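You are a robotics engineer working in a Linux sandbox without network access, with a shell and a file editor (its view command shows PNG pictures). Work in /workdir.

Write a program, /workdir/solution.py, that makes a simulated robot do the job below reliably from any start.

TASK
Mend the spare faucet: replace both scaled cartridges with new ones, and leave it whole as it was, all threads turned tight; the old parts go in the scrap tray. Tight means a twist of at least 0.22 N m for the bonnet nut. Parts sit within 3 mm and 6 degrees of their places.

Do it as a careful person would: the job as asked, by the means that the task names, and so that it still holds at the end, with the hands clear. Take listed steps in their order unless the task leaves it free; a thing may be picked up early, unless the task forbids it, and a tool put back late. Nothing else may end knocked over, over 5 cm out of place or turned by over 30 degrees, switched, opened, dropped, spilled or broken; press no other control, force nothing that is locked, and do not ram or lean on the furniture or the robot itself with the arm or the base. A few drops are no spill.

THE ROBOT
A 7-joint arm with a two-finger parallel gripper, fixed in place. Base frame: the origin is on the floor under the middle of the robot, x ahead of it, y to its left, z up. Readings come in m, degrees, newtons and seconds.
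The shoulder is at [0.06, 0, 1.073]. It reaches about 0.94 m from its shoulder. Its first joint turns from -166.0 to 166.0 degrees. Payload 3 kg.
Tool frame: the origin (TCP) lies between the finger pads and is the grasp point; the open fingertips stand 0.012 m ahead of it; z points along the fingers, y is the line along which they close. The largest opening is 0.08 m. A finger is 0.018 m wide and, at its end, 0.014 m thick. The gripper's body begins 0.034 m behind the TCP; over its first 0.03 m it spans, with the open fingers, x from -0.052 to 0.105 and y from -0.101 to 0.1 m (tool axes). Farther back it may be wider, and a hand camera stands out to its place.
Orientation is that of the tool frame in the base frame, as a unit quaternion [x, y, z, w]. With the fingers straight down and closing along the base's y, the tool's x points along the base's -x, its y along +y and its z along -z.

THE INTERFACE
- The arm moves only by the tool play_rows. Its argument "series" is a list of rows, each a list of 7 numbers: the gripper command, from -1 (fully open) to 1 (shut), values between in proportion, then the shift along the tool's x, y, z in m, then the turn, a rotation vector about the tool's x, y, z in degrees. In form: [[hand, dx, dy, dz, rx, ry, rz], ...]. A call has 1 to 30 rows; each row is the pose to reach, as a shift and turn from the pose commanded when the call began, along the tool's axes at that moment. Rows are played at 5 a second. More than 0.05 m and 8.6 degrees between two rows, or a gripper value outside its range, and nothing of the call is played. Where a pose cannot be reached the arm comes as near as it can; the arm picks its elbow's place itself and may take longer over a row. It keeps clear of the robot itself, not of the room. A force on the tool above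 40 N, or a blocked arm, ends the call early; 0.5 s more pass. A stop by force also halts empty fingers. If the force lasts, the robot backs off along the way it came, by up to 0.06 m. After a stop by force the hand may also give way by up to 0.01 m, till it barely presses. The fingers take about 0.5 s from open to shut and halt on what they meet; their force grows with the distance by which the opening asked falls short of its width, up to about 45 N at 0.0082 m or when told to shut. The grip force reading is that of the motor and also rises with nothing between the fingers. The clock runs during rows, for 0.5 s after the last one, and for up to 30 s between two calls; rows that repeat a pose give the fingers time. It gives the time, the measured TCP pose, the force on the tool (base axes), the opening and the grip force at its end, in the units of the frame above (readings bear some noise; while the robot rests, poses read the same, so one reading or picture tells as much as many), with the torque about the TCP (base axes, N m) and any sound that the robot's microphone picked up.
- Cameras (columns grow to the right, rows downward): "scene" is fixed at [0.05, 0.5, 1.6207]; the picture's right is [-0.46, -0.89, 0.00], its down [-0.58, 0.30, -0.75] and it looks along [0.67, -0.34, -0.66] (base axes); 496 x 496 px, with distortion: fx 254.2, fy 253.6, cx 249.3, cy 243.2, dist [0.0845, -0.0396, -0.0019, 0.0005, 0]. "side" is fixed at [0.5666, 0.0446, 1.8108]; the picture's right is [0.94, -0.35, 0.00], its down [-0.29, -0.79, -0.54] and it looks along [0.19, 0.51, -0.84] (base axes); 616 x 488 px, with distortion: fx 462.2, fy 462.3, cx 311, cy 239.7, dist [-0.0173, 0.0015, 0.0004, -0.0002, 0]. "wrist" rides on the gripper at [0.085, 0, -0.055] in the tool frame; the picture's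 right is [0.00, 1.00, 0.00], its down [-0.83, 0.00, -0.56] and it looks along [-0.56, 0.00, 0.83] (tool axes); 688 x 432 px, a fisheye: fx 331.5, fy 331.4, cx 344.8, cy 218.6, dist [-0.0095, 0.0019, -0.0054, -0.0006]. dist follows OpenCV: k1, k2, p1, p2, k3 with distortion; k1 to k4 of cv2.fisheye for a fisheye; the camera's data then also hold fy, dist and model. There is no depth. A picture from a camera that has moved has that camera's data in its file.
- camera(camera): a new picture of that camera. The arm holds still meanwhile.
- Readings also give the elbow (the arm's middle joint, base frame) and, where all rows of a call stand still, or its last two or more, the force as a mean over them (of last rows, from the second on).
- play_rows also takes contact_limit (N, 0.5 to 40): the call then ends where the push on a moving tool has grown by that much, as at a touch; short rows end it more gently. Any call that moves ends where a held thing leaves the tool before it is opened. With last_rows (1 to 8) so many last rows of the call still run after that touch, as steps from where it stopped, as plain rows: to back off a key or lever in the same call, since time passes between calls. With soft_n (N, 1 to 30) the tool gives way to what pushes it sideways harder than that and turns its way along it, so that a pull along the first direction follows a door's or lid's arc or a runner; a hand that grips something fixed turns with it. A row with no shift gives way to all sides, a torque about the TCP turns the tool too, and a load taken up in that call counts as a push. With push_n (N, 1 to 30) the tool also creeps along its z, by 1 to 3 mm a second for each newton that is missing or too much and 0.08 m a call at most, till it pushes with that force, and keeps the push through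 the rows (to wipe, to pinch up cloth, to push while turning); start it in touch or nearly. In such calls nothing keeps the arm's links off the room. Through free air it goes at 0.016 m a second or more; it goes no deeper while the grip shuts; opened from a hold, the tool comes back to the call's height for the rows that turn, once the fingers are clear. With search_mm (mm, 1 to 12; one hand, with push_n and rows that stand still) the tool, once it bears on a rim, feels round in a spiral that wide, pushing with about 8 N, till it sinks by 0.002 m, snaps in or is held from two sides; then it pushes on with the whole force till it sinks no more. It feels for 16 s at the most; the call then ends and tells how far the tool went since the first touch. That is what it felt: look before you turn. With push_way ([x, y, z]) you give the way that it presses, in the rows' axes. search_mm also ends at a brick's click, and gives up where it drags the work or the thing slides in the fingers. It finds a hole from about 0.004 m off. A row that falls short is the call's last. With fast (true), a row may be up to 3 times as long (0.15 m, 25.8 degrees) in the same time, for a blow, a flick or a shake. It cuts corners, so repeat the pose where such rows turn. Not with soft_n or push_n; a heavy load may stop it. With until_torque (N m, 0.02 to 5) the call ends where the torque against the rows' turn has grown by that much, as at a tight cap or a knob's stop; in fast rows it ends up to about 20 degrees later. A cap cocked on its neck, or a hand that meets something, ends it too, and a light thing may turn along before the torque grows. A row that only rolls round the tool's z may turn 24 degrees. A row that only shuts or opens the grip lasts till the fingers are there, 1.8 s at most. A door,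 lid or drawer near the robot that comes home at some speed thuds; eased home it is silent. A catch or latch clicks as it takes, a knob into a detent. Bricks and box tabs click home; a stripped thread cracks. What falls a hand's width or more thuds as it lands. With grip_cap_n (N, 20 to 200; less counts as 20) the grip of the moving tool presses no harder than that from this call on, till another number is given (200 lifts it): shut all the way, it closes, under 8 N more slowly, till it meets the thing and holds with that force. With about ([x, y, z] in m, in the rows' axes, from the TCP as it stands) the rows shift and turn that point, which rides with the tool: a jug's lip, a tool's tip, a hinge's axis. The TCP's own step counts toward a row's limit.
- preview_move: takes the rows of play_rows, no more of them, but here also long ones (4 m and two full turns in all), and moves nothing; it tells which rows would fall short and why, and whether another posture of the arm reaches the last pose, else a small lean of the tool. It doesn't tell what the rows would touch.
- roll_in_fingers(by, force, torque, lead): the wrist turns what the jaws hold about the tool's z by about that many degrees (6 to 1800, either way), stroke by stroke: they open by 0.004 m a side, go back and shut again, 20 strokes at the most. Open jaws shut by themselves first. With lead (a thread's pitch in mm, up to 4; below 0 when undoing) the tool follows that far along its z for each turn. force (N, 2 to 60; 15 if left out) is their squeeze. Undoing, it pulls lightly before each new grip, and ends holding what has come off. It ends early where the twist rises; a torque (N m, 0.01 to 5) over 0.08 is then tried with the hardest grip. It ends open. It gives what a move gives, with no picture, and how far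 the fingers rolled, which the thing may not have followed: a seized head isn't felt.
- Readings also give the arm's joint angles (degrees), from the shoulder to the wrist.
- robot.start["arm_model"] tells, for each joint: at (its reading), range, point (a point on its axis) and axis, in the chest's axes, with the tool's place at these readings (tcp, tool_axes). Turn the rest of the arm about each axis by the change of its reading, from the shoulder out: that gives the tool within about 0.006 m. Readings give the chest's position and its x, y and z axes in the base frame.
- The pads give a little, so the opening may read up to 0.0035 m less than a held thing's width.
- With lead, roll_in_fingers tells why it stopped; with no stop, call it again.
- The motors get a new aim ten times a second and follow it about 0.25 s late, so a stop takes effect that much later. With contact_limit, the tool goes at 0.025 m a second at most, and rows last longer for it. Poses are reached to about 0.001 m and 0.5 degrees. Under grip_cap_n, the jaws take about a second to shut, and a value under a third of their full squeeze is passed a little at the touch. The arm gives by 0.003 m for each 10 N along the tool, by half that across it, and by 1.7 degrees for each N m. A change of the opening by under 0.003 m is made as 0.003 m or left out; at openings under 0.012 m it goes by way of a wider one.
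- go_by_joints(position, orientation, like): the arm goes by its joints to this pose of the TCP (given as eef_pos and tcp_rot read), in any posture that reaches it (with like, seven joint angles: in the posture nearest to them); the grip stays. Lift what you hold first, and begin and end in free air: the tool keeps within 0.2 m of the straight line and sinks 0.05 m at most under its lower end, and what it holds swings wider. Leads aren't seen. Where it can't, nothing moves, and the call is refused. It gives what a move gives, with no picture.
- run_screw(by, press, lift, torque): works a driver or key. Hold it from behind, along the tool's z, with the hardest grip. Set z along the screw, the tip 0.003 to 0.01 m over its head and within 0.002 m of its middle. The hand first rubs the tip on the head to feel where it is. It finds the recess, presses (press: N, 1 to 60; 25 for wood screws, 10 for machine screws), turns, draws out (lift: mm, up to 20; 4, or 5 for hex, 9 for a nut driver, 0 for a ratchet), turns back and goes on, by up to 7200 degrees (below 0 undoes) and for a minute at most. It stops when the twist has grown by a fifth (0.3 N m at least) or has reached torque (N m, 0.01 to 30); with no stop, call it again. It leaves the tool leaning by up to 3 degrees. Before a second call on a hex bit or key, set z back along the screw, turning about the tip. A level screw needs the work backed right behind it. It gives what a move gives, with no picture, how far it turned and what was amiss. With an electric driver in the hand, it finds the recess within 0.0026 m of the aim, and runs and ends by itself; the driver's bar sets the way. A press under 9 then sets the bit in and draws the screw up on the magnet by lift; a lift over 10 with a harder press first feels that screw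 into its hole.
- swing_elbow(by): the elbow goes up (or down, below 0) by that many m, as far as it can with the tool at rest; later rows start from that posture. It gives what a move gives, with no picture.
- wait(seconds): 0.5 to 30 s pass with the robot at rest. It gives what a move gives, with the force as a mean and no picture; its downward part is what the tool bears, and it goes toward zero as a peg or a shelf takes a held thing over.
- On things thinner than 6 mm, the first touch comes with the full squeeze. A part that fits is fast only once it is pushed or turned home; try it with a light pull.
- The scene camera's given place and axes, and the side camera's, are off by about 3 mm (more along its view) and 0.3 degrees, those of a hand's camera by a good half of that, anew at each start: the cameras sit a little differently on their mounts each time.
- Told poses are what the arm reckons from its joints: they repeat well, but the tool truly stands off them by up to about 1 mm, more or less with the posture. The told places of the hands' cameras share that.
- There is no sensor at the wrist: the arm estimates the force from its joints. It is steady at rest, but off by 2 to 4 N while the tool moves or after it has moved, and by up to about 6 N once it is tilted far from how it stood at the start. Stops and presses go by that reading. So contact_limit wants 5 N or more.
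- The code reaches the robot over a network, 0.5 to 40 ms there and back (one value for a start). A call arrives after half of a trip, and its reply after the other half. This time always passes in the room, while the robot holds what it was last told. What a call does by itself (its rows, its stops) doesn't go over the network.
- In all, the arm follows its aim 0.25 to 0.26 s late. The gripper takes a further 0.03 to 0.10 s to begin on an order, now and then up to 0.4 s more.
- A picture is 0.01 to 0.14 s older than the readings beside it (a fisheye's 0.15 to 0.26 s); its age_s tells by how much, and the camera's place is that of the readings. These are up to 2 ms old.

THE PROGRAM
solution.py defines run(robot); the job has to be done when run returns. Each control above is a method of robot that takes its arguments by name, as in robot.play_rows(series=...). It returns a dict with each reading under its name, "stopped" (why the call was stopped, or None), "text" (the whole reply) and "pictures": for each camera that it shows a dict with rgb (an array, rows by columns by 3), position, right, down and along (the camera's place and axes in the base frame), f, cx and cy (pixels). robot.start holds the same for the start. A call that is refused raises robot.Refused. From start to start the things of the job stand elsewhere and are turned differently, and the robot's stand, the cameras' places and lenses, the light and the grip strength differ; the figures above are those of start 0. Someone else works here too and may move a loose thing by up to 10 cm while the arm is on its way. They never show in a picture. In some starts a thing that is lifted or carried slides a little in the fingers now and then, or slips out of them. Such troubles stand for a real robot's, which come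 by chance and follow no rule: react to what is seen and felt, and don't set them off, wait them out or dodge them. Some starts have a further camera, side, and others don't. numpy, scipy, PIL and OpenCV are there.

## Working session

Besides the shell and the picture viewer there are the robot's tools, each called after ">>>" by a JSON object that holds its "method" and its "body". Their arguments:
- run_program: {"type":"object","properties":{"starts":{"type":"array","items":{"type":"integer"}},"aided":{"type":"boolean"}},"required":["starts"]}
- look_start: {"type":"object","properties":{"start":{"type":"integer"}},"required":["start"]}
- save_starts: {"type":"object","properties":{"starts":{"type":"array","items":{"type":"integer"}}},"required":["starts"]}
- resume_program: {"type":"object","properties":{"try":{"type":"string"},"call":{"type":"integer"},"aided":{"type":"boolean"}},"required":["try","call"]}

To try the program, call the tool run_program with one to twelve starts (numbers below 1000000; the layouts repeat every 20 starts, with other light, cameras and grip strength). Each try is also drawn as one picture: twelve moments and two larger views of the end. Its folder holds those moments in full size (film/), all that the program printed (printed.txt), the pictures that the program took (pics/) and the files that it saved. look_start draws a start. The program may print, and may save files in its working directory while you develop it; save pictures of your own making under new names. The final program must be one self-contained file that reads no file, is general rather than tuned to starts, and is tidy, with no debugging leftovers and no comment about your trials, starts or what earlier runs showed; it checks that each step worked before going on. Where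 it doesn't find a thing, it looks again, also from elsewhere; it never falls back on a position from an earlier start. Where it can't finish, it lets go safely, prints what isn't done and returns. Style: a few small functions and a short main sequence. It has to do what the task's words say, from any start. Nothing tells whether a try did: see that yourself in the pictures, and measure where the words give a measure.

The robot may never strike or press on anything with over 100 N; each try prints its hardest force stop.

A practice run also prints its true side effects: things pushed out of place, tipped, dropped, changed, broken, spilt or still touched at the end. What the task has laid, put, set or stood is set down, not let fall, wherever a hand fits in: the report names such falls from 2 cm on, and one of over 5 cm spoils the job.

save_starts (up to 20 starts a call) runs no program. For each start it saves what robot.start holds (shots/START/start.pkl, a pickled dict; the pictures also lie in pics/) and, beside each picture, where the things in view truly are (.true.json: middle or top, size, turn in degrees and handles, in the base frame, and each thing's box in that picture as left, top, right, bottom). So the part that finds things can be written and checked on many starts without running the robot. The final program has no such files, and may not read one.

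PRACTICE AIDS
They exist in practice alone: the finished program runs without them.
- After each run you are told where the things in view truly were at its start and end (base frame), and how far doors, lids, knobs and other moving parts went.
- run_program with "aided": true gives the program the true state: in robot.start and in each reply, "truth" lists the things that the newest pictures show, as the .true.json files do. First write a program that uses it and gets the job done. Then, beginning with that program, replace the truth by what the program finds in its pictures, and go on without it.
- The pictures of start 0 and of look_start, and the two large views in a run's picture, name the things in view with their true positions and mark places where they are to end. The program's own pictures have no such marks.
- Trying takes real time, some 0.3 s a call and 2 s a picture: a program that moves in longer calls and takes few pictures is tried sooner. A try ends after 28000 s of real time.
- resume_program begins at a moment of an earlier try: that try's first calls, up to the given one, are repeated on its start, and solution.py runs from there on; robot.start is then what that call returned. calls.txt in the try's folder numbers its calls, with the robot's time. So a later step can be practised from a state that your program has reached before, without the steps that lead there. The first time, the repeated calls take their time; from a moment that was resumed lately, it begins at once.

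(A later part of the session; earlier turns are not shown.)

View /workdir/v/a.png

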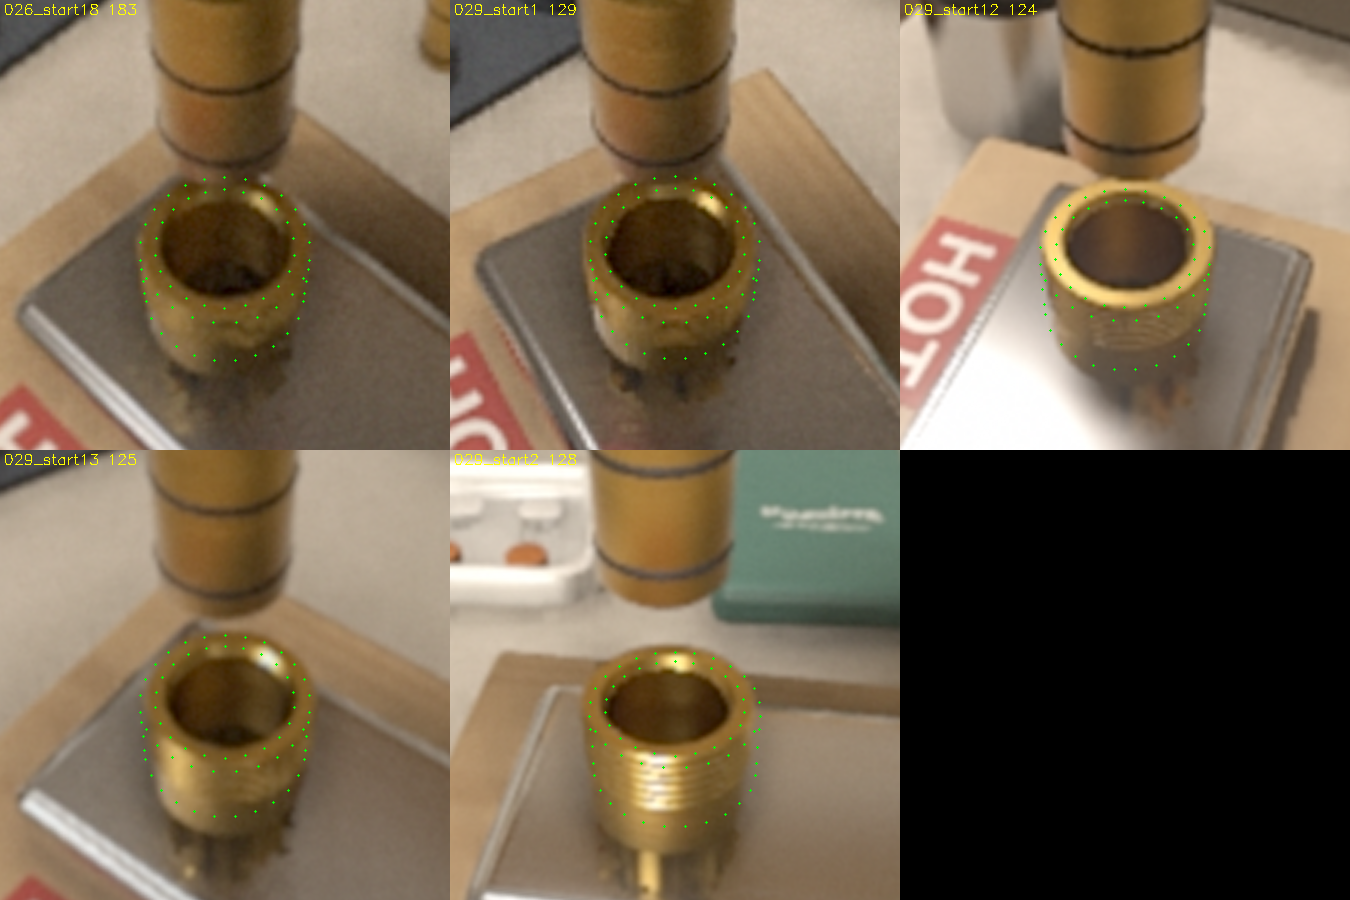

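```bash
cd /workdir && ls && wc -l src/* && cat mk.sh mx.sh ed.py && cat src/a_head.py src/b_vision.py
```

```text
__pycache__
col.py
e1.py
e10.py
e11.py
e12.py
e13.py
e14.py
e15.py
e2.py
e3.py
e4.py
e5.py
e6.py
e7.py
e8.py
e9.py
ed.py
geo.py
kb.py
lg.py
lib0.py
mk.sh
mock.py
mx.sh
off.py
pics
prof.py
prof2.py
runs
shots
solution.py
src
src_026
start0
t1.py
t10.py
t11.py
t12.py
t13.py
t14.py
t15.py
t16.py
t2.py
t3.py
t4.py
t5.py
t6.py
t7.py
t8.py
t9.py
tile.py
truth.py
v
zoom.py
   93 src/a_head.py
  198 src/b_vision.py
  139 src/c_arm.py
   40 src/d_stereo.py
   42 src/dbg.py
  132 src/e_chart.py
  215 src/f_bench.py
   63 src/g_survey.py
  212 src/h_fitter.py
   34 src/i_main.py
   15 src/x_exp.py
   14 src/x_survey.py
 1197 total
#!/bin/bash
cd /workdir; cat src/[a-i]_*.py src/dbg.py > solution.py; python3 -m py_compile solution.py && wc -l solution.py
#!/bin/bash
cd /workdir; cat src/[a-h]_*.py src/x_exp.py src/dbg.py > solution.py; python3 -m py_compile solution.py
def sub(f,a,b,n=1):
    s=open(f'/workdir/src/{f}.py').read(); assert a in s,(f,a); open(f'/workdir/src/{f}.py','w').write(s.replace(a,b,n))
def between(f,a,b,new):
    s=open(f'/workdir/src/{f}.py').read(); i=s.index(a); j=s.index(b,i) if b else len(s); open(f'/workdir/src/{f}.py','w').write(s[:i]+new+s[j:])
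"""Replace both cartridges of the spare faucet, one side after the other."""
from dataclasses import dataclass, replace
from functools import cached_property

import cv2
import numpy as np
from scipy.optimize import least_squares
from scipy.spatial import cKDTree
from scipy.spatial.transform import Rotation

UP = np.array([0.0, 0.0, 1.0])
MM = 0.001

# Colours as (log red/green, log blue/green) with the spread allowed on each.
RED, BLUE = (1.25, -0.28, 0.55, 0.3), (-0.45, 0.42, 0.35, 0.28)
BRASS, GREEN = (0.36, -1.0, 0.2, 0.5), (-0.1, -0.28, 0.14, 0.2)
ORANGE = (0.68, -0.95, 0.25, 0.5)


class Trouble(Exception):
    """A step did not work out."""


def unit(v):
    return v / (np.linalg.norm(v, axis=-1, keepdims=True) + 1e-12)


def square_to(v, axis):
    """The direction nearest to v that is square to an axis."""
    return unit(v - (v * axis).sum(-1, keepdims=True) * axis)


def grid(*axes):
    return np.stack(np.meshgrid(*axes, indexing="ij"), -1).reshape(-1, len(axes))


def span(half, step):
    n = int(np.ceil(half / step - 1e-6))
    return np.arange(-n, n + 1) * step


# ---------------------------------------------------------------- the parts

@dataclass(frozen=True)
class Shape:
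    """A turned part. Lengths are in mm, heights from its foot."""
    name: str
    drums: tuple        # (radius, low, high) of each cylinder
    holes: tuple        # (radius, height, facing up or down)
    tint: tuple
    tinted: tuple       # (radius, height) of rings that lie in the tinted stuff
    grip: float         # where the fingers take it
    width: float        # how wide it is there
    seat: float         # its foot above the counter when it is fitted

    @property
    def length(self):
        return max(high for _, _, high in self.drums) * MM

    @property
    def radius(self):
        return max(r for r, _, _ in self.drums) * MM

    @property
    def opening(self):
        return (self.width + 13) * MM

    @cached_property
    def edges(self):
        """Radius, height, angle, facing and kind (0 rim, 1 hole, 2 flank) of edge points."""
        def ring(r, z, face, kind):
            return [(r * MM, z * MM, a, face, kind) for a in np.linspace(-np.pi, np.pi, int(8 + 1.3 * r), False)]
        points = [p for r, z, face in self.holes for p in ring(r, z, face, 1)]
        for r, low, high in self.drums:
            points += ring(r, low, -1, 0) + ring(r, high, 1, 0)
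            points += [(r * MM, z * MM, side, 0, 2) for z in np.arange(low + 2, high, 4.0) for side in (-1, 1)]
        return np.array(points, np.float32).T


CARTRIDGE = ((9, 0, 33.5), (5.8, 33.5, 43), (4, 43, 68))
KNOB = Shape("knob", ((21.9, 10, 28), (19.3, 30.5, 31.8)), (), None, ((11, 32),), 19, 44, 91)
SLEEVE = Shape("sleeve", ((24, 0, 44),), ((6.6, 44, 1), (21, 0, -1)), None, (), 36, 48, 46)
NUT = Shape("bonnet nut", ((17.8, 0, 27),), ((6.6, 27, 1), (14, 0, -1)), BRASS, ((13, 26), (13, 12)), 26, 35, 58)
OLD = Shape("scaled cartridge", CARTRIDGE, (), GREEN, ((4, 10), (4, 24), (1, 56)), 57, 8, 46)
NEW = replace(OLD, name="new cartridge", tint=BRASS)
BOSS = Shape("valve body", ((13.7, 8, 21.5),), ((11.2, 21.5, 1),), BRASS, ((12.4, 21),), 0, 0, 46)
KNOBS = replace(KNOB, name="cold knob", tint=BLUE), replace(KNOB, name="hot knob", tint=RED)
TRIM = Shape("trim", ((24, 0, 44), (21.9, 55, 73), (19.3, 75.5, 76.8)), ((21, 0, -1),), None, ((11, 77),), 47.5, 48, 46)
TRIMS = replace(TRIM, name="cold knob and sleeve", tint=BLUE), replace(TRIM, name="hot knob and sleeve", tint=RED)
KNOB_SPACING = 0.150
KNOB_HEIGHT = 0.034
HOLDER_FLOOR = 0.006
PITCH = 0.002 / 360     # of the nut's thread, for each degree


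# ------------------------------------------------------------------- seeing

class View:
    """A picture with its lens, corrected by the camera's mounting error."""

    def __init__(self, picture, mount=np.zeros(6)):
        self.picture = picture
        self.rgb = np.asarray(picture["rgb"], np.float32)
        self.fisheye = picture.get("model") == "fisheye"
        self.dist = np.array(picture.get("dist", np.zeros(5)), float)
        self.focal = np.array([picture["f"], picture.get("fy", picture["f"])])
        self.centre = np.array([picture["cx"], picture["cy"]])
        self.remount(mount)

    def remount(self, mount):
        axes = np.array([self.picture[k] for k in ("right", "down", "along")], float)
        self.eye = self.picture["position"] + mount[:3] @ axes
        self.axes = Rotation.from_rotvec(mount[3:]).as_matrix() @ axes

    def project(self, points):
        q = (points - self.eye.astype(points.dtype)) @ self.axes.T.astype(points.dtype)
        x, y, z, k = q[..., 0], q[..., 1], q[..., 2], self.dist.tolist()
        r = np.hypot(x, y) + 1e-9
        t = np.minimum(np.arctan2(r, z), 1.5 if self.fisheye else 1.0)
        t = t if self.fisheye else np.tan(t)
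        t2 = t * t
        bend = k[0] + t2 * (k[1] + t2 * (k[2] + t2 * k[3] if self.fisheye else k[4]))
        s = t * (1 + t2 * bend) / r
        return np.stack([x * s, y * s], -1) * self.focal.astype(s.dtype) + self.centre.astype(s.dtype)

    def rays(self, pixels):
        lens = np.array([[self.focal[0], 0, self.centre[0]], [0, self.focal[1], self.centre[1]], [0, 0, 1]])
        undo = cv2.fisheye.undistortPoints if self.fisheye else cv2.undistortPoints
        flat = undo(np.array(pixels, float).reshape(-1, 1, 2), lens, self.dist)[:, 0]
        return np.c_[flat, np.ones(len(flat))] @ self.axes

    def read(self, image, pixels):
        return cv2.remap(image, pixels.astype(np.float32), None, cv2.INTER_LINEAR)

    @cached_property
    def chroma(self):
        logs = np.log(cv2.GaussianBlur(self.rgb, (0, 0), 0.8) + 2)
        return np.dstack([logs[..., 0] - logs[..., 1], logs[..., 2] - logs[..., 1]])

    @cached_property
    def sharp(self):
        """Edges as doubled directions, about 1 long on any clear edge."""
        image = cv2.GaussianBlur(np.sqrt(self.rgb / 255 + 0.02), (0, 0), 0.9)
        gx, gy = cv2.Sobel(image, -1, 1, 0) / 8, cv2.Sobel(image, -1, 0, 1) / 8
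        xx, yy, xy = (gx * gx).sum(2), (gy * gy).sum(2), (gx * gy).sum(2)
        scale = 2 * cv2.GaussianBlur(xx + yy, (0, 0), 3) + 0.012 ** 2
        return np.dstack([xx - yy, 2 * xy]) / scale[..., None]

    @cached_property
    def soft(self):
        return 2 * cv2.GaussianBlur(self.sharp, (0, 0), 2.0)


def has_tint(chroma, tint):
    return np.hypot(*np.moveaxis((chroma - tint[:2]) / tint[2:], -1, 0)) < 1


def facing(view, feet, axes):
    """For each pose: two cross axes, the first toward the camera, and the camera's place in them."""
    to_eye = view.eye.astype(feet.dtype) - feet
    above = (to_eye * axes).sum(-1, keepdims=True)
    out = to_eye - above * axes
    return unit(out), np.cross(axes, unit(out)), np.linalg.norm(out, axis=-1, keepdims=True), above


def outline(shape, view, feet, axes):
    """Pixels, directions and visibility of a shape's edge points at many poses."""
    r, z, angle, face, kind = shape.edges
    near, side, away, above = facing(view, feet, axes)
    angle = np.where(kind == 2, angle * np.arccos(np.minimum(r / away, 1)), angle)
    cos, sin = np.cos(angle)[..., None], np.sin(angle)[..., None]
    near, side, axes = near[:, None], side[:, None], axes[:, None]
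    points = feet[:, None] + z[:, None] * axes + r[:, None] * (cos * near + sin * side)
    along = np.where((kind == 2)[:, None], axes, cos * side - sin * near)
    pixels = view.project(points)
    seen = (face * (above - z) > 0) | ((kind != 1) & (away * cos[..., 0] > 0.99 * r))
    return pixels, unit(view.project(points + 0.0005 * along) - pixels), seen


def agreement(view, pixels, way, soft=False):
    """About 1 where the picture has an edge that runs the given way, else 0 or less."""
    edge = view.read(view.soft if soft else view.sharp, pixels)
    return edge[..., 0] * (way[..., 1] ** 2 - way[..., 0] ** 2) - 2 * edge[..., 1] * way[..., 0] * way[..., 1]


def edge_match(shape, view, feet, axes, soft=False):
    """How well the picture's edges follow the shape at each pose: about 0 for none, 1 for all."""
    pixels, way, seen = outline(shape, view, feet, axes)
    return (agreement(view, pixels, way, soft) * seen).sum(1) / seen.sum(1)


def tint_match(shape, view, feet, axes):
    """The share of the shape that shows its colour, at each pose."""
    near, side, _, _ = facing(view, feet, axes)
    points = [feet + MM * (z * axes + r * (np.cos(a) * near + np.sin(a) * side))
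              for r, z in shape.tinted for a in np.arange(8) * np.pi / 4]
    return has_tint(view.read(view.chroma, view.project(np.stack(points, 1))), shape.tint).mean(1)


def blobs(view, tint):
    """Rays through the patches of one colour."""
    mask = has_tint(view.chroma, tint) & (view.rgb.max(2) > 35)
    _, _, stats, middles = cv2.connectedComponentsWithStats(mask.astype(np.uint8))
    middles = middles[1:][stats[1:, cv2.CC_STAT_AREA] > 12]
    return view.rays(middles) if len(middles) else []


def find_knobs(views):
    """The feet of the cold and the hot knob: a blue and a red cap, level and rightly spaced."""
    pairs = []
    for view in views:
        for blue in blobs(view, BLUE):
            for red in blobs(view, RED):
                rays = np.array([blue / -blue[2], red / -red[2]])
                feet = view.eye + rays * KNOB_SPACING / np.linalg.norm(rays[0] - rays[1]) - KNOB.length * UP
                if max(blue[2], red[2]) < 0 and all(slack(np.r_[foot, 0, 0]) > -0.1 and foot[2] > 0.7 for foot in feet):
                    pairs.append(feet)
    if not pairs:
        return None, 0
    shifts = grid(span(0.009, 0.003), span(0.009, 0.003), [0.0])
    scores = np.zeros((len(views), 2, len(pairs)))
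    for v, view in enumerate(views):
        for k, knob in enumerate(KNOBS):
            feet = (np.array(pairs)[:, k, None] + shifts).reshape(-1, 3)
            axes = np.tile(UP, (len(feet), 1))
            match = tint_match(knob, view, feet, axes) * edge_match(knob, view, feet, axes, soft=True)
            scores[v, k] = match.reshape(len(pairs), -1).max(1)
    total = scores.sum(0).min(0)
    return pairs[total.argmax()], total.max()


def climb(score, start, steps, rounds=40):
    """The nearby maximum of a score that takes many points at once."""
    moves = grid(*[[0, -1, 1]] * len(steps)) * steps
    best = np.array(start, float)
    for scale in (1, 0.5, 0.25, 0.125):
        for _ in range(rounds):
            scores = score(best + moves * scale)
            best = best + moves[scores.argmax()] * scale
            if scores.argmax() == 0:
                break
    return best, scores.max()


def standing(shape, view, foot, reach):
    """The foot of a shape that stands upright near a place, and how well it matches."""
    def score(feet, soft=False):
        feet = np.c_[feet, np.full(len(feet), foot[2])]
        return edge_match(shape, view, feet, np.tile(UP, (len(feet), 1)), soft)
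    places = foot[:2] + grid(span(reach, 0.001), span(reach, 0.001))
    place, match = climb(score, places[score(places).argmax()], [0.0005, 0.0005])
    return np.r_[place, foot[2]], match


def calibrate(views, feet, rise=None):
    """The wrist camera's mounting error and both knobs' feet, from how the knobs look in many views."""
    sights = []
    for view in views:
        for k, foot in enumerate(feet):
            seen, match = standing(KNOBS[k], view, foot, 0.012)
            if match > 0.3 and tint_match(KNOBS[k], view, seen[None], UP[None])[0] > 0.6:
                sights.append((view, k, view.project(seen + 0.031 * UP)))
    if len(sights) < 8:
        raise Trouble("the knobs do not show in enough pictures")

    def errors(x):
        for view in views:
            view.remount(x[:6])
        caps = np.c_[x[6:10].reshape(2, 2), [x[10] + 0.031] * 2]
        known = 0 if rise is None else (x[10] - rise) / 0.0001
        return np.r_[np.concatenate([view.project(caps[k]) - pixel for view, k, pixel in sights]) / 0.5,
                     x[:3] / 0.003, x[3:6] / 0.003, known]
    x = least_squares(errors, np.r_[np.zeros(6), feet[:, :2].ravel(), feet[0, 2]], loss="soft_l1", x_scale=0.001).x
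    errors(x)
    return x[:6], np.c_[x[6:10].reshape(2, 2), [x[10]] * 2]


def hanging(shape, view, at, axes, lean):
    """Where a part hangs in the hand: its foot in the tool's axes, the lean that sets it upright, the match."""
    def poses(guesses):
        tilt = np.radians(lean + guesses[:, 3])
        ways = np.c_[np.sin(tilt), 0 * tilt, -np.cos(tilt)]
        return guesses[:, :3] * [1, 1, 0] - ways * (shape.grip * MM + guesses[:, 2:3]), ways

    def score(guesses):
        feet, ways = poses(guesses)
        return edge_match(shape, view, at + feet @ axes.T, ways @ axes.T) - 0.004 * np.abs(guesses[:, 3])
    guesses = grid(span(0.003, 0.001), [0.0], np.arange(-0.008, 0.026, 0.001), span(24, 3))
    best, match = climb(score, guesses[score(guesses).argmax()], [0.0005, 0.0005, 0.0005, 1])
    say('hang', shape.name, best * [1000, 1000, 1000, 1], match, terr(shape, at + axes @ poses(best[None])[0][0]))
    return poses(best[None])[0][0], lean + best[3], match
```

```bash
cd /workdir && cat src/c_arm.py src/d_stereo.py src/e_chart.py
```

```text
# ------------------------------------------------------------------ the arm

SHOULDER = np.array([0.06, 0.0, 1.073])
UPPER_ARM, FOREARM = 0.3266, 0.3928
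FINGERTIP = 0.012
RISE = np.array([0.0, 0.0, 1.0, 0.0, 0.0])


def hand_axes(yaw, lean=0.0):
    """The tool's axes as columns. A positive lean raises the camera's side."""
    yaw, lean = np.broadcast_arrays(np.radians(yaw), np.radians(lean))
    ahead = np.stack([np.cos(yaw), np.sin(yaw), 0 * yaw], -1)
    cos, sin = np.cos(lean)[..., None], np.sin(lean)[..., None]
    return np.stack([sin * UP - cos * ahead, np.cross(UP, ahead), -cos * UP - sin * ahead], -1)


def bearing(at):
    return np.degrees(np.arctan2(at[..., 1], at[..., 0] - SHOULDER[0]))


def wrist(pose):
    """The wrist's place and the forearm's direction from it, with the elbow up."""
    fingers = hand_axes(pose[..., 3], pose[..., 4])[..., 2]
    joint = flange = pose[..., :3] - 0.207 * fingers
    for _ in range(3):
        far = np.linalg.norm(SHOULDER - joint, axis=-1, keepdims=True)
        back = (SHOULDER - joint) / far
        rise = 0.21 + np.arccos(np.clip((far ** 2 + FOREARM ** 2 - UPPER_ARM ** 2) / (2 * FOREARM * far), -1, 1))
        back = np.cos(rise) * back + np.sin(rise) * square_to(UP, back)
        joint = flange + 0.088 * square_to(back, fingers)
    return joint, back


def slack(pose):
    """How much farther the arm could stretch at this pose."""
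    return UPPER_ARM + FOREARM - 0.004 - np.linalg.norm(wrist(pose)[0] - SHOULDER, axis=-1)


def supple(pose):
    """Whether the wrist's joints allow this pose."""
    forearm = (hand_axes(pose[..., 3], pose[..., 4]) * wrist(pose)[1][..., None]).sum(-2)
    twist = (np.degrees(np.arctan2(forearm[..., 1], forearm[..., 0])) + 135) % 360 - 135
    return (np.abs(twist - 45) < 143) & (np.abs(pose[..., 3] - bearing(pose) - twist) < 85) & (forearm[..., 2] > -0.94)


def reachable(pose):
    return (slack(pose) > 0) & supple(pose)


def within_reach(pose):
    """The pose (x, y, z, yaw, lean), drawn in toward the shoulder as far as the arm needs."""
    pose = np.array(pose, float)
    while slack(pose) < 0:
        pose[:3] += 0.001 * square_to(SHOULDER - pose[:3], UP)
    return pose


class Arm:
    """Moves of the hand to poses (x, y, z, yaw, lean), reckoned from its measured pose."""

    def __init__(self, robot):
        self.robot = robot
        self.opening = 0.08
        self.mount = np.zeros(6)
        self.note(robot.start)

    def note(self, reply):
        self.reply = reply
        self.at = np.array(reply["eef_pos"], float)
        self.axes = Rotation.from_quat(reply["tcp_rot"]).as_matrix()
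        self.width = reply["grip_width"]
        self.lean = np.degrees(np.arctan2(self.axes[2, 0], -self.axes[2, 2]))
        lowest = bearing(self.at) - reply["joint angles"][6] - 180
        self.yaw = lowest + (np.degrees(np.arctan2(-self.axes[0, 1], self.axes[1, 1])) - lowest) % 360
        self.pose = np.r_[self.at, self.yaw, self.lean]

    def play(self, rows, **options):
        """Play rows of an opening, a shift and a turn; tells whether the call was stopped."""
        series = [[float(np.clip(1 - row[0] / 0.04, -1, 1)), *map(float, row[1:])] for row in rows]
        self.opening = rows[-1][0]
        self.note(self.robot.play_rows(series=series, **options))
        if "left the tool" in self.reply["text"]:
            raise Trouble("the part slipped out of the fingers")
        return bool(self.reply["stopped"])

    def row(self, pose):
        turn = Rotation.from_matrix(self.axes.T @ hand_axes(*pose[3:]))
        return np.r_[self.opening, (pose[:3] - self.at) @ self.axes, turn.as_rotvec(degrees=True)]

    def go(self, *path, step=0.03, **options):
        """Follow straight lines through poses; tells whether a touch ended the move."""
        poses = []
        for start, end in zip((self.pose, *path), path):
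            count = max(np.linalg.norm((end - start)[:3]) / step, np.linalg.norm((end - start)[3:]) / 7.5)
            if count > 0.02 or end is path[-1]:
                poses += [*map(within_reach, np.linspace(start, end, int(count) + 2)[1:])]
                poses += [poses[-1]] * (1 if end is path[-1] else 2)
        return any(self.play([*map(self.row, poses[i:i + 22])], **options) for i in range(0, len(poses), 22))

    def move(self, *path, **options):
        """A move through free air, which has to arrive."""
        if self.go(*path, **options) or np.linalg.norm(self.at - within_reach(path[-1])[:3]) > 0.006:
            raise Trouble("the hand was held up on its way")

    def settle(self, pose):
        """Go to a pose close by, exactly."""
        for _ in range(2):
            if (np.abs(self.pose - within_reach(pose)) > [0.0004, 0.0004, 0.003, 2, 0.8]).any():
                self.move(pose, contact_limit=12)

    def press(self, depth, force):
        """Go straight down by a depth, or until the hand bears with a force."""
        end = self.pose - depth * RISE
        for _ in range(3):
            lacking = force - self.reply["wrist_force"][2]
            if lacking < 5 or not self.go(end, step=0.0012, contact_limit=min(lacking, 20)):
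                return

    def grip(self, opening):
        self.play([[opening, 0, 0, 0, 0, 0, 0]])

    def roll(self, angle, sink=0.0, step=22, **options):
        """Turn about the fingers' axis, clockwise from above, going down meanwhile."""
        return self.play([[self.opening, 0, 0, share * sink, 0, 0, share * angle] for share in shares(angle, step)], **options)

    def regrip(self, opening, angle):
        """Let go, turn about the fingers' axis, and shut again."""
        turn = [[opening, 0, 0, 0, 0, 0, share * angle] for share in (0, *shares(angle, 22), 1)]
        self.play([*turn, [0, *turn[-1][1:]]])

    def look(self, camera="wrist"):
        picture = self.robot.camera(camera=camera)["pictures"][camera]
        return View(picture, self.mount) if camera == "wrist" else View(picture)


def shares(angle, step):
    return [*np.linspace(0, 1, int(abs(angle) / step) + 2)[1:], 1]


def past_the_hand(view, points):
    """Whether the wrist camera sees these points, clear of the open fingers and the picture's border."""
    x, y, z = np.moveaxis((points - view.eye) @ view.axes.T, -1, 0)
    between = (np.abs(x) < 0.2 * z) & (y < 0.5 * z) | (np.abs(x) > 1.1 * z) & (y < 0.45 * z)
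    return ((y < 0.25 * z) | between) & (y > -0.72 * z) & (np.hypot(x, y) < 1.55 * z)


def texture_from_above(view, slopes):
    """The picture's fine texture as a camera looking straight down would see it, and where it is valid."""
    points = view.eye + np.dstack([slopes, -np.ones(slopes.shape[:2])])
    grey = np.log(view.read(view.rgb.mean(2), view.project(points)) + 8)
    fine = cv2.GaussianBlur(grey, (0, 0), 0.8) - cv2.GaussianBlur(grey, (0, 0), 2.5)
    valid = cv2.erode(past_the_hand(view, points).astype(np.float32), np.ones((7, 7)))
    return np.dstack([valid * fine / np.sqrt(cv2.GaussianBlur(fine ** 2, (0, 0), 2.5) + 0.008 ** 2), valid])


def surface_points(views, focal=160):
    """Points on the things in view, by stereo between pictures taken side by side at one height."""
    us, vs = np.arange(-0.4, 1.8, 1 / focal), span(1.6, 1 / focal)
    slopes = grid(us, vs).reshape(len(us), len(vs), 2)
    textures = [texture_from_above(view, slopes) for view in views]
    clouds = []
    for view, texture in zip(views, textures):
        others = np.argsort([np.linalg.norm(other.eye - view.eye) for other in views])[1:5]
        best, depth = np.zeros((2, len(us), len(vs)), np.float32)
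        for nearness in np.arange(0.7, 9, 0.05):
            total = 0
            for k in others:
                shift = (views[k].eye - view.eye) * nearness * focal
                total = total + cv2.warpAffine(textures[k], np.array([[1, 0, shift[1]], [0, 1, shift[0]]]), best.shape[::-1])
            alike = cv2.GaussianBlur(texture[..., 0] * total[..., 0] / np.maximum(total[..., 1], 1.9), (0, 0), 2.5)
            depth[alike > best] = 1 / nearness
            best = np.maximum(best, alike)
        sure = (best > 0.4) & (np.abs(texture[..., 0]) > 0.4)
        clouds.append(view.eye + np.c_[slopes[sure], -np.ones(sure.sum())] * depth[sure][:, None])
    points = np.vstack(clouds)
    votes = sum(cKDTree(cloud).query(points, distance_upper_bound=0.004)[0] < 1 for cloud in clouds)
    return points[votes >= 3]


# ------------------------------------------------- the counter, seen from above

CELL = 0.0025
XS, YS = np.arange(0, 1.15, CELL), np.arange(-1.1, 1.1, CELL)
PLACES = grid(XS, YS).reshape(len(XS), len(YS), 2).astype(np.float32)


def cells(points):
    return (np.clip(np.rint(points[..., 0] / CELL), 0, len(XS) - 1).astype(int),
            np.clip(np.rint((points[..., 1] - YS[0]) / CELL), 0, len(YS) - 1).astype(int))


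def disc(radius):
    steps = span(radius, CELL)
    return (np.hypot(steps, steps[:, None]) <= radius + CELL / 2).astype(np.uint8)


def depth_inside(mask):
    return cv2.distanceTransform(mask.astype(np.uint8), cv2.DIST_L2, 5) * CELL


def relief(bars):
    """A height chart of bars with round ends, each given as its two ends, its radius and its top."""
    chart = np.zeros(PLACES.shape[:2], np.float32)
    for start, end, radius, top in sorted(bars, key=lambda bar: bar[3]):
        start, end = [tuple(map(int, cells(p)[::-1])) for p in (start, end)]
        cv2.line(chart, start, end, float(top), int(round(2 * radius / CELL)))
    return chart


def level_view(view, height):
    """The picture laid on the chart at one height, as grey and chroma; nan where it shows nothing."""
    points = np.dstack([PLACES, np.full(PLACES.shape[:2], height, np.float32)])
    layers = view.read(np.dstack([np.log(view.rgb.mean(2) + 2), view.chroma]), view.project(points))
    return np.where(past_the_hand(view, points)[..., None], layers, np.nan)


def clutter_chart(points, floor):
    """The heights of what stands on the counter, without specks and thin streaks."""
    chart = np.zeros(PLACES.shape[:2], np.float32)
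    np.maximum.at(chart, cells(points), points[:, 2] - floor)
    chart = cv2.morphologyEx(cv2.medianBlur(chart, 5), cv2.MORPH_OPEN, disc(0.005))
    for height, least in ((0.14, 100), (0.05, 45)):
        _, labels, stats, _ = cv2.connectedComponentsWithStats((chart > height).astype(np.uint8))
        chart = np.where((stats[:, cv2.CC_STAT_AREA] < least)[labels], np.minimum(chart, height / 2), chart)
    return chart * (chart > 0.006)


class Panel:
    """The instruction board: a thin sheet that leans back over a narrower stand."""
    LENGTH, DEPTH, INSET = 0.315, 0.175, 0.045

    def __init__(self, points, views, beside, floor):
        """Fit a plane to the points, and its near edge to the pictures."""
        corners = np.random.default_rng(0).choice(points, (200, 3))
        normals = unit(np.cross(corners[:, 1] - corners[:, 0], corners[:, 2] - corners[:, 0]))
        flat = (np.abs(points @ normals.T - (corners[:, 0] * normals).sum(1)) < 0.004) & normals.any(1)
        points = points[flat[:, flat.sum(0).argmax()]]
        middle = points.mean(0)
        normal = np.linalg.svd(points - middle, full_matrices=False)[2][2]
        normal, across = normal * np.sign(normal[2]), unit(np.cross(UP, normal))
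        across, up = across * np.sign(across @ (middle - beside)), square_to(UP, normal)
        corner = middle + across * np.percentile((points - middle) @ across, 1) - up * (middle[2] - floor) / up[2]

        def edges(shifts):
            low, high = corner + shifts[:, :2] @ [across, normal], corner + shifts[:, 2:] @ [across, normal] + 0.22 * up
            return np.linspace(low, high, 40, axis=1)

        def score(shifts):
            lines = [view.project(edges(shifts)) for view in views]
            return sum(agreement(view, line, unit(np.gradient(line, axis=1))).mean(1) for view, line in zip(views, lines))
        shifts = np.tile(grid(span(0.016, 0.001), span(0.008, 0.001)), 2)
        edge = edges(climb(score, shifts[score(shifts).argmax()], [0.001] * 4)[0][None])[0]
        self.corner, self.across, self.up = edge[0], across, square_to(edge[-1] - edge[0], across)
        self.normal = square_to(UP, self.up)

    def local(self, points):
        """How far points lie in from the edge, up along the sheet, in front of it and behind its foot."""
        axes = np.array([self.across, self.up, self.normal, square_to(self.up, UP)])
        return np.moveaxis((points - self.corner) @ axes.T, -1, 0)

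    def distance(self, points):
        inside, up, front, behind = self.local(points)
        sheet = np.sqrt(np.minimum(inside, 0) ** 2 + np.maximum(up - self.LENGTH, 0) ** 2 + front ** 2)
        return np.minimum(sheet, np.maximum.reduce([self.INSET - inside, front, behind - self.DEPTH, up - self.LENGTH]))

    def sidestep(self, points):
        """The shift away from the edge after which each set of points can rise straight up."""
        inside, up, front, behind = self.local(points)
        under = (front < 0.012) & (up < self.LENGTH + 0.012) & (behind < self.DEPTH + 0.012)
        return -np.where(under, inside + 0.012, 0).clip(0).max(-1)[..., None] * self.across


def bare_chart(views, floor, sample):
    """Where several pictures show the same plain surface as most of the sample cells."""
    votes = 0
    for view in views:
        layers = level_view(view, floor)
        known = sample & np.isfinite(layers[..., 0])
        if known.sum() > 500:
            grey, red, blue = np.moveaxis(layers - np.median(layers[known], 0), -1, 0)
            slope = np.hypot(*np.gradient(cv2.GaussianBlur(grey, (3, 3), 0)))
            votes = votes + ((np.hypot(red, blue) < 0.11) & (np.abs(grey + 0.1) < 0.5) & (slope < 0.035))
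    return votes >= 3


def standing_in_all(shape, views, places, height):
    """The best matches of an upright shape among many places, as (score, foot), by all the views."""
    def score(feet, soft=False):
        axes = np.tile(UP, (len(feet), 1))
        return np.sort([edge_match(shape, view, feet, axes, soft) for view in views], 0)[len(views) // 2:].mean(0)
    feet = np.c_[places, np.full(len(places), height)]
    tint = np.mean([tint_match(shape, view, feet, np.tile(UP, (len(feet), 1))) for view in views], 0)
    feet, found = feet[tint > 0.3], []
    scores = score(feet, soft=True) * tint[tint > 0.3] if len(feet) else []
    while len(feet) and len(found) < 5:
        foot, match = climb(score, feet[scores.argmax()], [0.002, 0.002, 0.003])
        found.append((match, foot))
        apart = np.linalg.norm((feet - feet[scores.argmax()])[:, :2], axis=1) > 0.025
        feet, scores = feet[apart], scores[apart]
    return sorted(found, key=lambda item: -item[0])


def tray_chart(views, floor):
    """The cells of the largest orange patch."""
    seen = sum(has_tint(level_view(view, floor + 0.012)[..., 1:], ORANGE).astype(int) for view in views)
    mask = cv2.morphologyEx((seen >= len(views) / 2).astype(np.uint8), cv2.MORPH_OPEN, disc(0.008))
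    _, labels, stats, _ = cv2.connectedComponentsWithStats(mask)
    areas = stats[1:, cv2.CC_STAT_AREA] * CELL ** 2
    return labels == 1 + areas.argmax() if len(areas) and areas.max() > 0.004 else None
```

```bash
cd /workdir && cat src/f_bench.py src/g_survey.py
```

```text
# ------------------------------------------------------ room for the hand

MARGINS = (0.002, 0.006, 0.011, 0.018)
ROOM_WORTH = np.array([-99, 0, 1.8, 2.6, 2.8])
HOVER = 0.028


def box(x, y, z):
    """Points on the faces of a box, given in mm."""
    points = grid(*[np.linspace(low, high, int(np.ceil((high - low) / step)) + 1)
                    for (low, high), step in zip((x, y, z), (9, 9, 20))])
    return MM * points[((points == points.min(0)) | (points == points.max(0))).any(1)]


def ball(radius, count):
    """Points on the lower half of a ball."""
    down, turn = np.arange(0.5, count) / count, 2.4 * np.arange(count)
    out = np.sqrt(1 - down ** 2)
    return radius * np.c_[out * np.cos(turn), out * np.sin(turn), -down]


HAND = np.vstack([box((-22, 22), (-102, 102), (-54, -34)), box((-32, 32), (-102, 102), (-90, -62)),
                  box((-54, -20), (-25, 25), (-100, -40)), box((68, 108), (-18, 18), (-88, -46)),
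                  box((32, 68), (-12, 12), (-88, -64)), *[ball(0.055, 60) * [1, 1, -1] - z * UP for z in (0.14, 0.18, 0.22)]])


def hand_points(poses, opening, load=np.zeros((0, 3))):
    """Points on the fingers, their load, the hand, the wrist and the forearm, for many poses."""
    half = opening / 2 / MM
    finger = np.vstack([box((-10, 10), (half, half + 14), (-8, 12)), box((-10, 10), (half, half + 26), (-34, -16))])
    axes = hand_axes(poses[:, 3], poses[:, 4])
    hand = poses[:, None, :3] + np.vstack([HAND, load, finger, finger * [1, -1, 1]]) @ np.swapaxes(axes, 1, 2)
    joint, back = wrist(poses)
    arm = [(joint + far * back)[:, None] + ball(0.065, 50) for far in (0, 0.06, 0.12, 0.18)]
    return np.concatenate([hand, *arm], 1)


@dataclass(eq=False)
class Part:
    shape: Shape
    foot: np.ndarray
    yaw: float = None       # of the hand that last held it there
    turned: float = 0.0     # since the start

    @property
    def bar(self):
        return self.foot, self.foot, self.shape.radius, self.foot[2] + self.shape.length


class Bench:
    """What stands on the counter, and where."""

    def __init__(self, feet):
        self.floor = feet[0, 2] - KNOB.seat * MM
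        self.parts = [Part(shape, np.r_[foot[:2], self.floor + shape.seat * MM])
                      for foot, trim in zip(feet, TRIMS) for shape in (BOSS, OLD, NUT, trim)]
        self.valves = [part for part in self.parts if part.shape is BOSS]

    def chart(self, high_views, views):
        """Chart everything else, and find the new cartridges."""
        faucet = relief(self.bars(self.parts)) > 0
        away = depth_inside(~faucet)
        self.bare = bare_chart(views, self.floor, (away > 0.005) & (away < 0.05))
        self.tray = tray_chart(high_views, self.floor)
        near = (away > 0.005) & (away < 0.3) & (np.linalg.norm(PLACES - SHOULDER[:2], axis=2) < 0.96)
        places = PLACES[::2, ::2][near[::2, ::2]]
        found = standing_in_all(NEW, high_views, places, self.floor + 0.003)
        say('cartridges', *[np.r_[m, f] for m, f in found])
        self.parts += [Part(NEW, foot) for match, foot in found[:2]]
        known = depth_inside(relief(self.bars(self.parts)) == 0) < 0.012
        points = surface_points(high_views)
        tall = points[(points[:, 2] > self.floor + 0.09) & (np.abs(away[cells(points)] - 0.18) < 0.15)]
        self.panel = Panel(tall, high_views, self.valves[0].foot, self.floor)
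        clutter = clutter_chart(points[self.panel.distance(points) > 0.02], self.floor)
        self.clutter = np.where(known, 0, clutter) + self.floor

    def stack(self, place):
        """The parts at one place, from the bottom up."""
        return [part for part in self.parts if np.linalg.norm((part.foot - place)[:2]) < 0.006]

    def spares(self):
        """The new cartridges that are not fitted yet."""
        return [part for part in self.parts if part.shape is NEW and len(self.stack(part.foot)) == 1]

    def bars(self, parts):
        """The faucet's board, deck and spout, and the given parts."""
        cold, hot = (valve.foot for valve in self.valves)
        along, middle = unit(hot - cold), (hot + cold) / 2
        back = np.cross(along, UP)
        board = [(middle + b * back - 0.114 * along, middle + b * back + 0.114 * along, 0.012, self.floor + 0.03)
                 for b in np.linspace(-0.05, 0.038, 6)]
        return [*board, (cold, hot, 0.03, self.floor + 0.046), (middle, middle, 0.02, self.floor + 0.075),
                (middle, middle - 0.105 * back, 0.013, self.floor + 0.118), *[part.bar for part in parts]]

    def heights(self, parts):
        return np.maximum(self.clutter, relief(self.bars(parts)))

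    def apart_from(self, place):
        return [part for part in self.parts if part not in self.stack(place)]

    def room(self, poses, opening, parts):
        """For each pose, how many of the margins the hand keeps among the given parts; 0 if it is out of reach."""
        heights = self.heights(parts)
        charts = [cv2.dilate(heights, disc(margin)) + 0.003 for margin in MARGINS]
        room = np.zeros(len(poses), int)
        tried = np.flatnonzero(reachable(poses))
        for some in np.array_split(tried, len(tried) // 200 + 1):
            points = hand_points(poses[some], opening)
            i, j = cells(points)
            aside = self.panel.distance(points).min(1)
            room[some] = sum((points[..., 2] > chart[i, j]).all(1) & (aside > margin + 0.003)
                             for chart, margin in zip(charts, MARGINS))
        return room

    def porch(self, poses, opening):
        """The poses, shifted out from under the instruction board."""
        return np.c_[poses[:, :3] + self.panel.sidestep(hand_points(poses, opening)), poses[:, 3:]]

    def access(self, poses, opening, parts):
        """The least room at each pose and on the way out from it."""
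        room = self.room(poses, opening, parts)
        some = np.flatnonzero(room)
        raised = poses[some] + 0.04 * RISE
        room[some] = np.min([room[some], *[self.room(p, opening, parts) for p in (raised, self.porch(raised, opening))]], 0)
        return room

    def grip_for(self, part, leans=range(-30, 70, 5), among=None):
        """The yaw and lean with which the hand gets at a part best, and the room it has."""
        at = part.foot + part.shape.grip * MM * UP
        usual = bearing(at) if part.yaw is None else part.yaw
        poses = grid(*at[:, None], usual + span(300, 5), leans)
        room = self.access(poses, part.shape.opening, among or self.apart_from(part.foot))
        change, lean = np.abs(poses[:, 3:] - [usual, 0]).T
        merit = ROOM_WORTH[room] - lean / 40 - 0.6 * (lean > 0) - change / 200 - 0.5 * (change > 0) * (part.yaw is not None)
        say('grip', part.shape.name, poses[merit.argmax(), 3:], room[merit.argmax()])
        return *poses[merit.argmax(), 3:], room[merit.argmax()]

    def spares_to_take(self, valve):
        """The spare to fit at a bare valve, preceded by the other if that has to be set aside first."""
        spares = sorted(self.spares(), key=lambda part: np.linalg.norm(part.foot - valve.foot))
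        if len(spares) == 1:
            return spares
        fixed = [part for part in self.parts if part not in spares]
        later = [*self.valves, Part(TRIM, valve.foot)]
        plans = []
        for first, second in (spares, spares[::-1]):
            now = min(self.grip_for(first)[2], 3)
            plans += [(min(now, self.grip_for(second, among=later)[2]), [first]),
                      (min(now, self.grip_for(second, among=fixed)[2]) - 0.9, [first, second])]
        return max(plans, key=lambda plan: plan[0])[1]

    def stroke_for(self, nut):
        """The lowest yaw and the angle of the widest stroke in which the hand keeps clear."""
        at = nut.foot + NUT.grip * MM * UP
        yaws = bearing(at) + np.arange(-90, 186, 3)
        room = self.room(grid(*at[:, None], yaws, [0]), NUT.opening, self.apart_from(nut.foot))
        for angle in range(84, 20, -3):
            least = np.lib.stride_tricks.sliding_window_view(room, angle // 3 + 1).min(1)
            if least.max() >= (2 if angle > 40 else 1):
                return yaws[least.argmax()], angle
        raise Trouble("the hand has no room to turn the nut")

    def free(self):
        """The bare counter."""
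        things = cv2.erode(self.clutter, disc(0.005)) > self.floor + 0.012
        return self.bare & ~things & (relief(self.bars(self.parts)) == 0)

    def spot_for(self, shape, free, height, near, yaw, lean):
        """A free place for a part, near another, and the yaw with which the hand can set it there."""
        spare = (depth_inside(free) - shape.radius)[::3, ::3]
        places, spare = PLACES[::3, ::3][spare > 0.003], spare[spare > 0.003]
        merit = 110 * np.minimum(spare, 0.02) - 14 * np.linalg.norm(places - near[:2], axis=1)
        for other in self.spares():
            merit -= 30 * (0.09 - np.linalg.norm(places - other.foot[:2], axis=1)).clip(0)
        picks, yaws = np.argsort(-merit)[:300], yaw + span(270, 15)
        poses = grid(picks, [0], [height + shape.grip * MM], yaws, [lean])
        poses[:, :2] = places[poses[:, 0].astype(int)]
        room = self.access(poses, shape.opening, self.parts).reshape(len(picks), len(yaws))
        if abs(lean) > 5:
            room = np.minimum(room, self.access(poses * [1, 1, 1, 1, 0], shape.opening, self.parts).reshape(room.shape).max(1)[:, None])
        if not room.any():
            raise Trouble(f"there is no free place for the {shape.name}")
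        best = poses[(merit[picks, None] + 0.7 * ROOM_WORTH[room] - np.abs(yaws - yaw) / 150).argmax()]
        say('spot', shape.name, best, 'room', self.access(best[None], shape.opening, self.parts), 'spare', depth_inside(free)[cells(best)] - shape.radius)
        return np.r_[best[:2], height], best[3]

    def route(self, start, end, opening, load):
        """A short and low path between two poses on which the hand and its load keep clear."""
        heights = cv2.dilate(self.heights(self.parts), disc(0.008))

        def hazard(path):
            steps = np.vstack([np.linspace(a, b, 2 + int(np.linalg.norm((b - a) / [0.01, 0.01, 0.01, 5, 5])))
                               for a, b in zip([start, *path], path)])
            points = hand_points(steps, opening, load)
            over, aside = (points[..., 2] - heights[cells(points)]).min(1), self.panel.distance(points).min(1)
            return (0.014 - over).clip(0).sum() + 3 * (0.012 - aside).clip(0).sum() + 0.03 * (~supple(steps)).sum()

        out, back = self.porch(np.array([start, end]), opening)
        inward = np.r_[0.1 * square_to(SHOULDER - (start + end)[:3] / 2, UP), 0, 0]
        turns = [[], [np.r_[out[:3], end[3:]]], [np.r_[back[:3], start[3:]]]]
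        turns += [[np.r_[(p + inward)[:3], start[3:]], np.r_[(p + inward)[:3], end[3:]]] for p in (out, back)]
        paths = [(0, [end])]
        for rise in np.arange(0, 0.25, 0.015):
            height = min(start[2], end[2]) + rise
            for vias in turns:
                level = [np.r_[p[:2], max(height, low), p[3:]] for p, low in [(out, start[2]), *[(p, 0) for p in vias], (back, end[2])]]
                paths.append((0.02 + rise + 0.02 * len(vias), [out, *map(within_reach, level), back, end]))
        best = np.inf, None
        for effort, path in sorted(paths, key=lambda item: item[0]):
            if effort < best[0]:
                best = min(best, (effort + 4 * hazard(path), path), key=lambda item: item[0])
        if hazard(best[1]) > 0.01: say('hazard', hazard(best[1]))  # DBG
        return best[1]


# --------------------------------------------------------------- the survey

# Along the faucet, behind it and above its knobs (m), and the yaw from square to it.
HIGH_VANTAGES = [(a, -0.13 + 0.06 * (i % 2), 0.24, 0) for i, a in enumerate(np.linspace(-0.22, 0.13, 8))]
LOW_VANTAGES = [(0.02, -0.02, 0.1, 0), (-0.1, -0.02, 0.1, 90), (-0.03, -0.02, 0.1, 180), (-0.03, -0.03, 0.1, 135)]


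def first_sight(arm):
    """Roughly where the knobs are; looks from other places until they show."""
    views = [View(picture) for picture in arm.robot.start["pictures"].values()]
    for turn in (35, 10, 60, -20, -50, None):
        feet, match = find_knobs(views)
        if match > 0.4:
            return feet
        if turn is not None:
            arm.move(np.r_[SHOULDER - 0.45 * hand_axes(turn)[:, 0] + 0.17 * UP, turn, 0])
            views = [arm.look(), arm.look("scene")]
    raise Trouble("the faucet is nowhere to be seen")


def look_around(arm, feet, vantages):
    along = unit(feet[1] - feet[0])
    back = np.cross(along, UP)
    views = []
    for a, b, height, turn in vantages:
        yaw = np.degrees(np.arctan2(back[1], back[0])) + turn
        arm.move(within_reach(np.r_[feet.mean(0) + a * along + b * back + (KNOB_HEIGHT + height) * UP, yaw, 0]))
        views.append(arm.look())
    return views


def feel_top(arm, place, force=0):
    """Set the shut fingers on a place and press; gives the height at which they bear."""
    arm.grip(0)
    hover = np.r_[place + (FINGERTIP + 0.012) * UP, arm.yaw, 0]
    arm.settle(hover)
    touched = arm.go(hover - 0.032 * RISE, contact_limit=6)
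    if touched:
        arm.press(0.025, force)
    height = arm.at[2] - FINGERTIP
    arm.move(hover + 0.005 * RISE)
    if not touched:
        raise Trouble("the fingers felt nothing where a part should be")
    return height


def survey(arm):
    """Calibrate the wrist camera on the knobs and chart the counter."""
    feet = first_sight(arm)
    high = look_around(arm, feet, HIGH_VANTAGES)
    feet, _ = find_knobs(high[3:6])
    views = high + look_around(arm, feet, LOW_VANTAGES)
    _, feet = calibrate(views, feet)
    top = feet[0] + KNOB_HEIGHT * UP
    arm.move(np.r_[top + 0.04 * UP, arm.yaw, 0])
    arm.mount, feet = calibrate(views, feet, feel_top(arm, top) - KNOB_HEIGHT)
    say('mount', arm.mount * 1000, feet, terr(KNOBS[0], feet[0]), terr(KNOBS[1], feet[1]))
    bench = Bench(feet)
    bench.chart(high, views)
    globals()['KEEP'] = dict(mount=arm.mount, feet=feet, clutter=bench.clutter.astype(np.float16), bare=bench.bare, tray=bench.tray, new=[p.foot for p in bench.parts[8:]], panel=bench.panel.__dict__)  # DBG
    return bench
```

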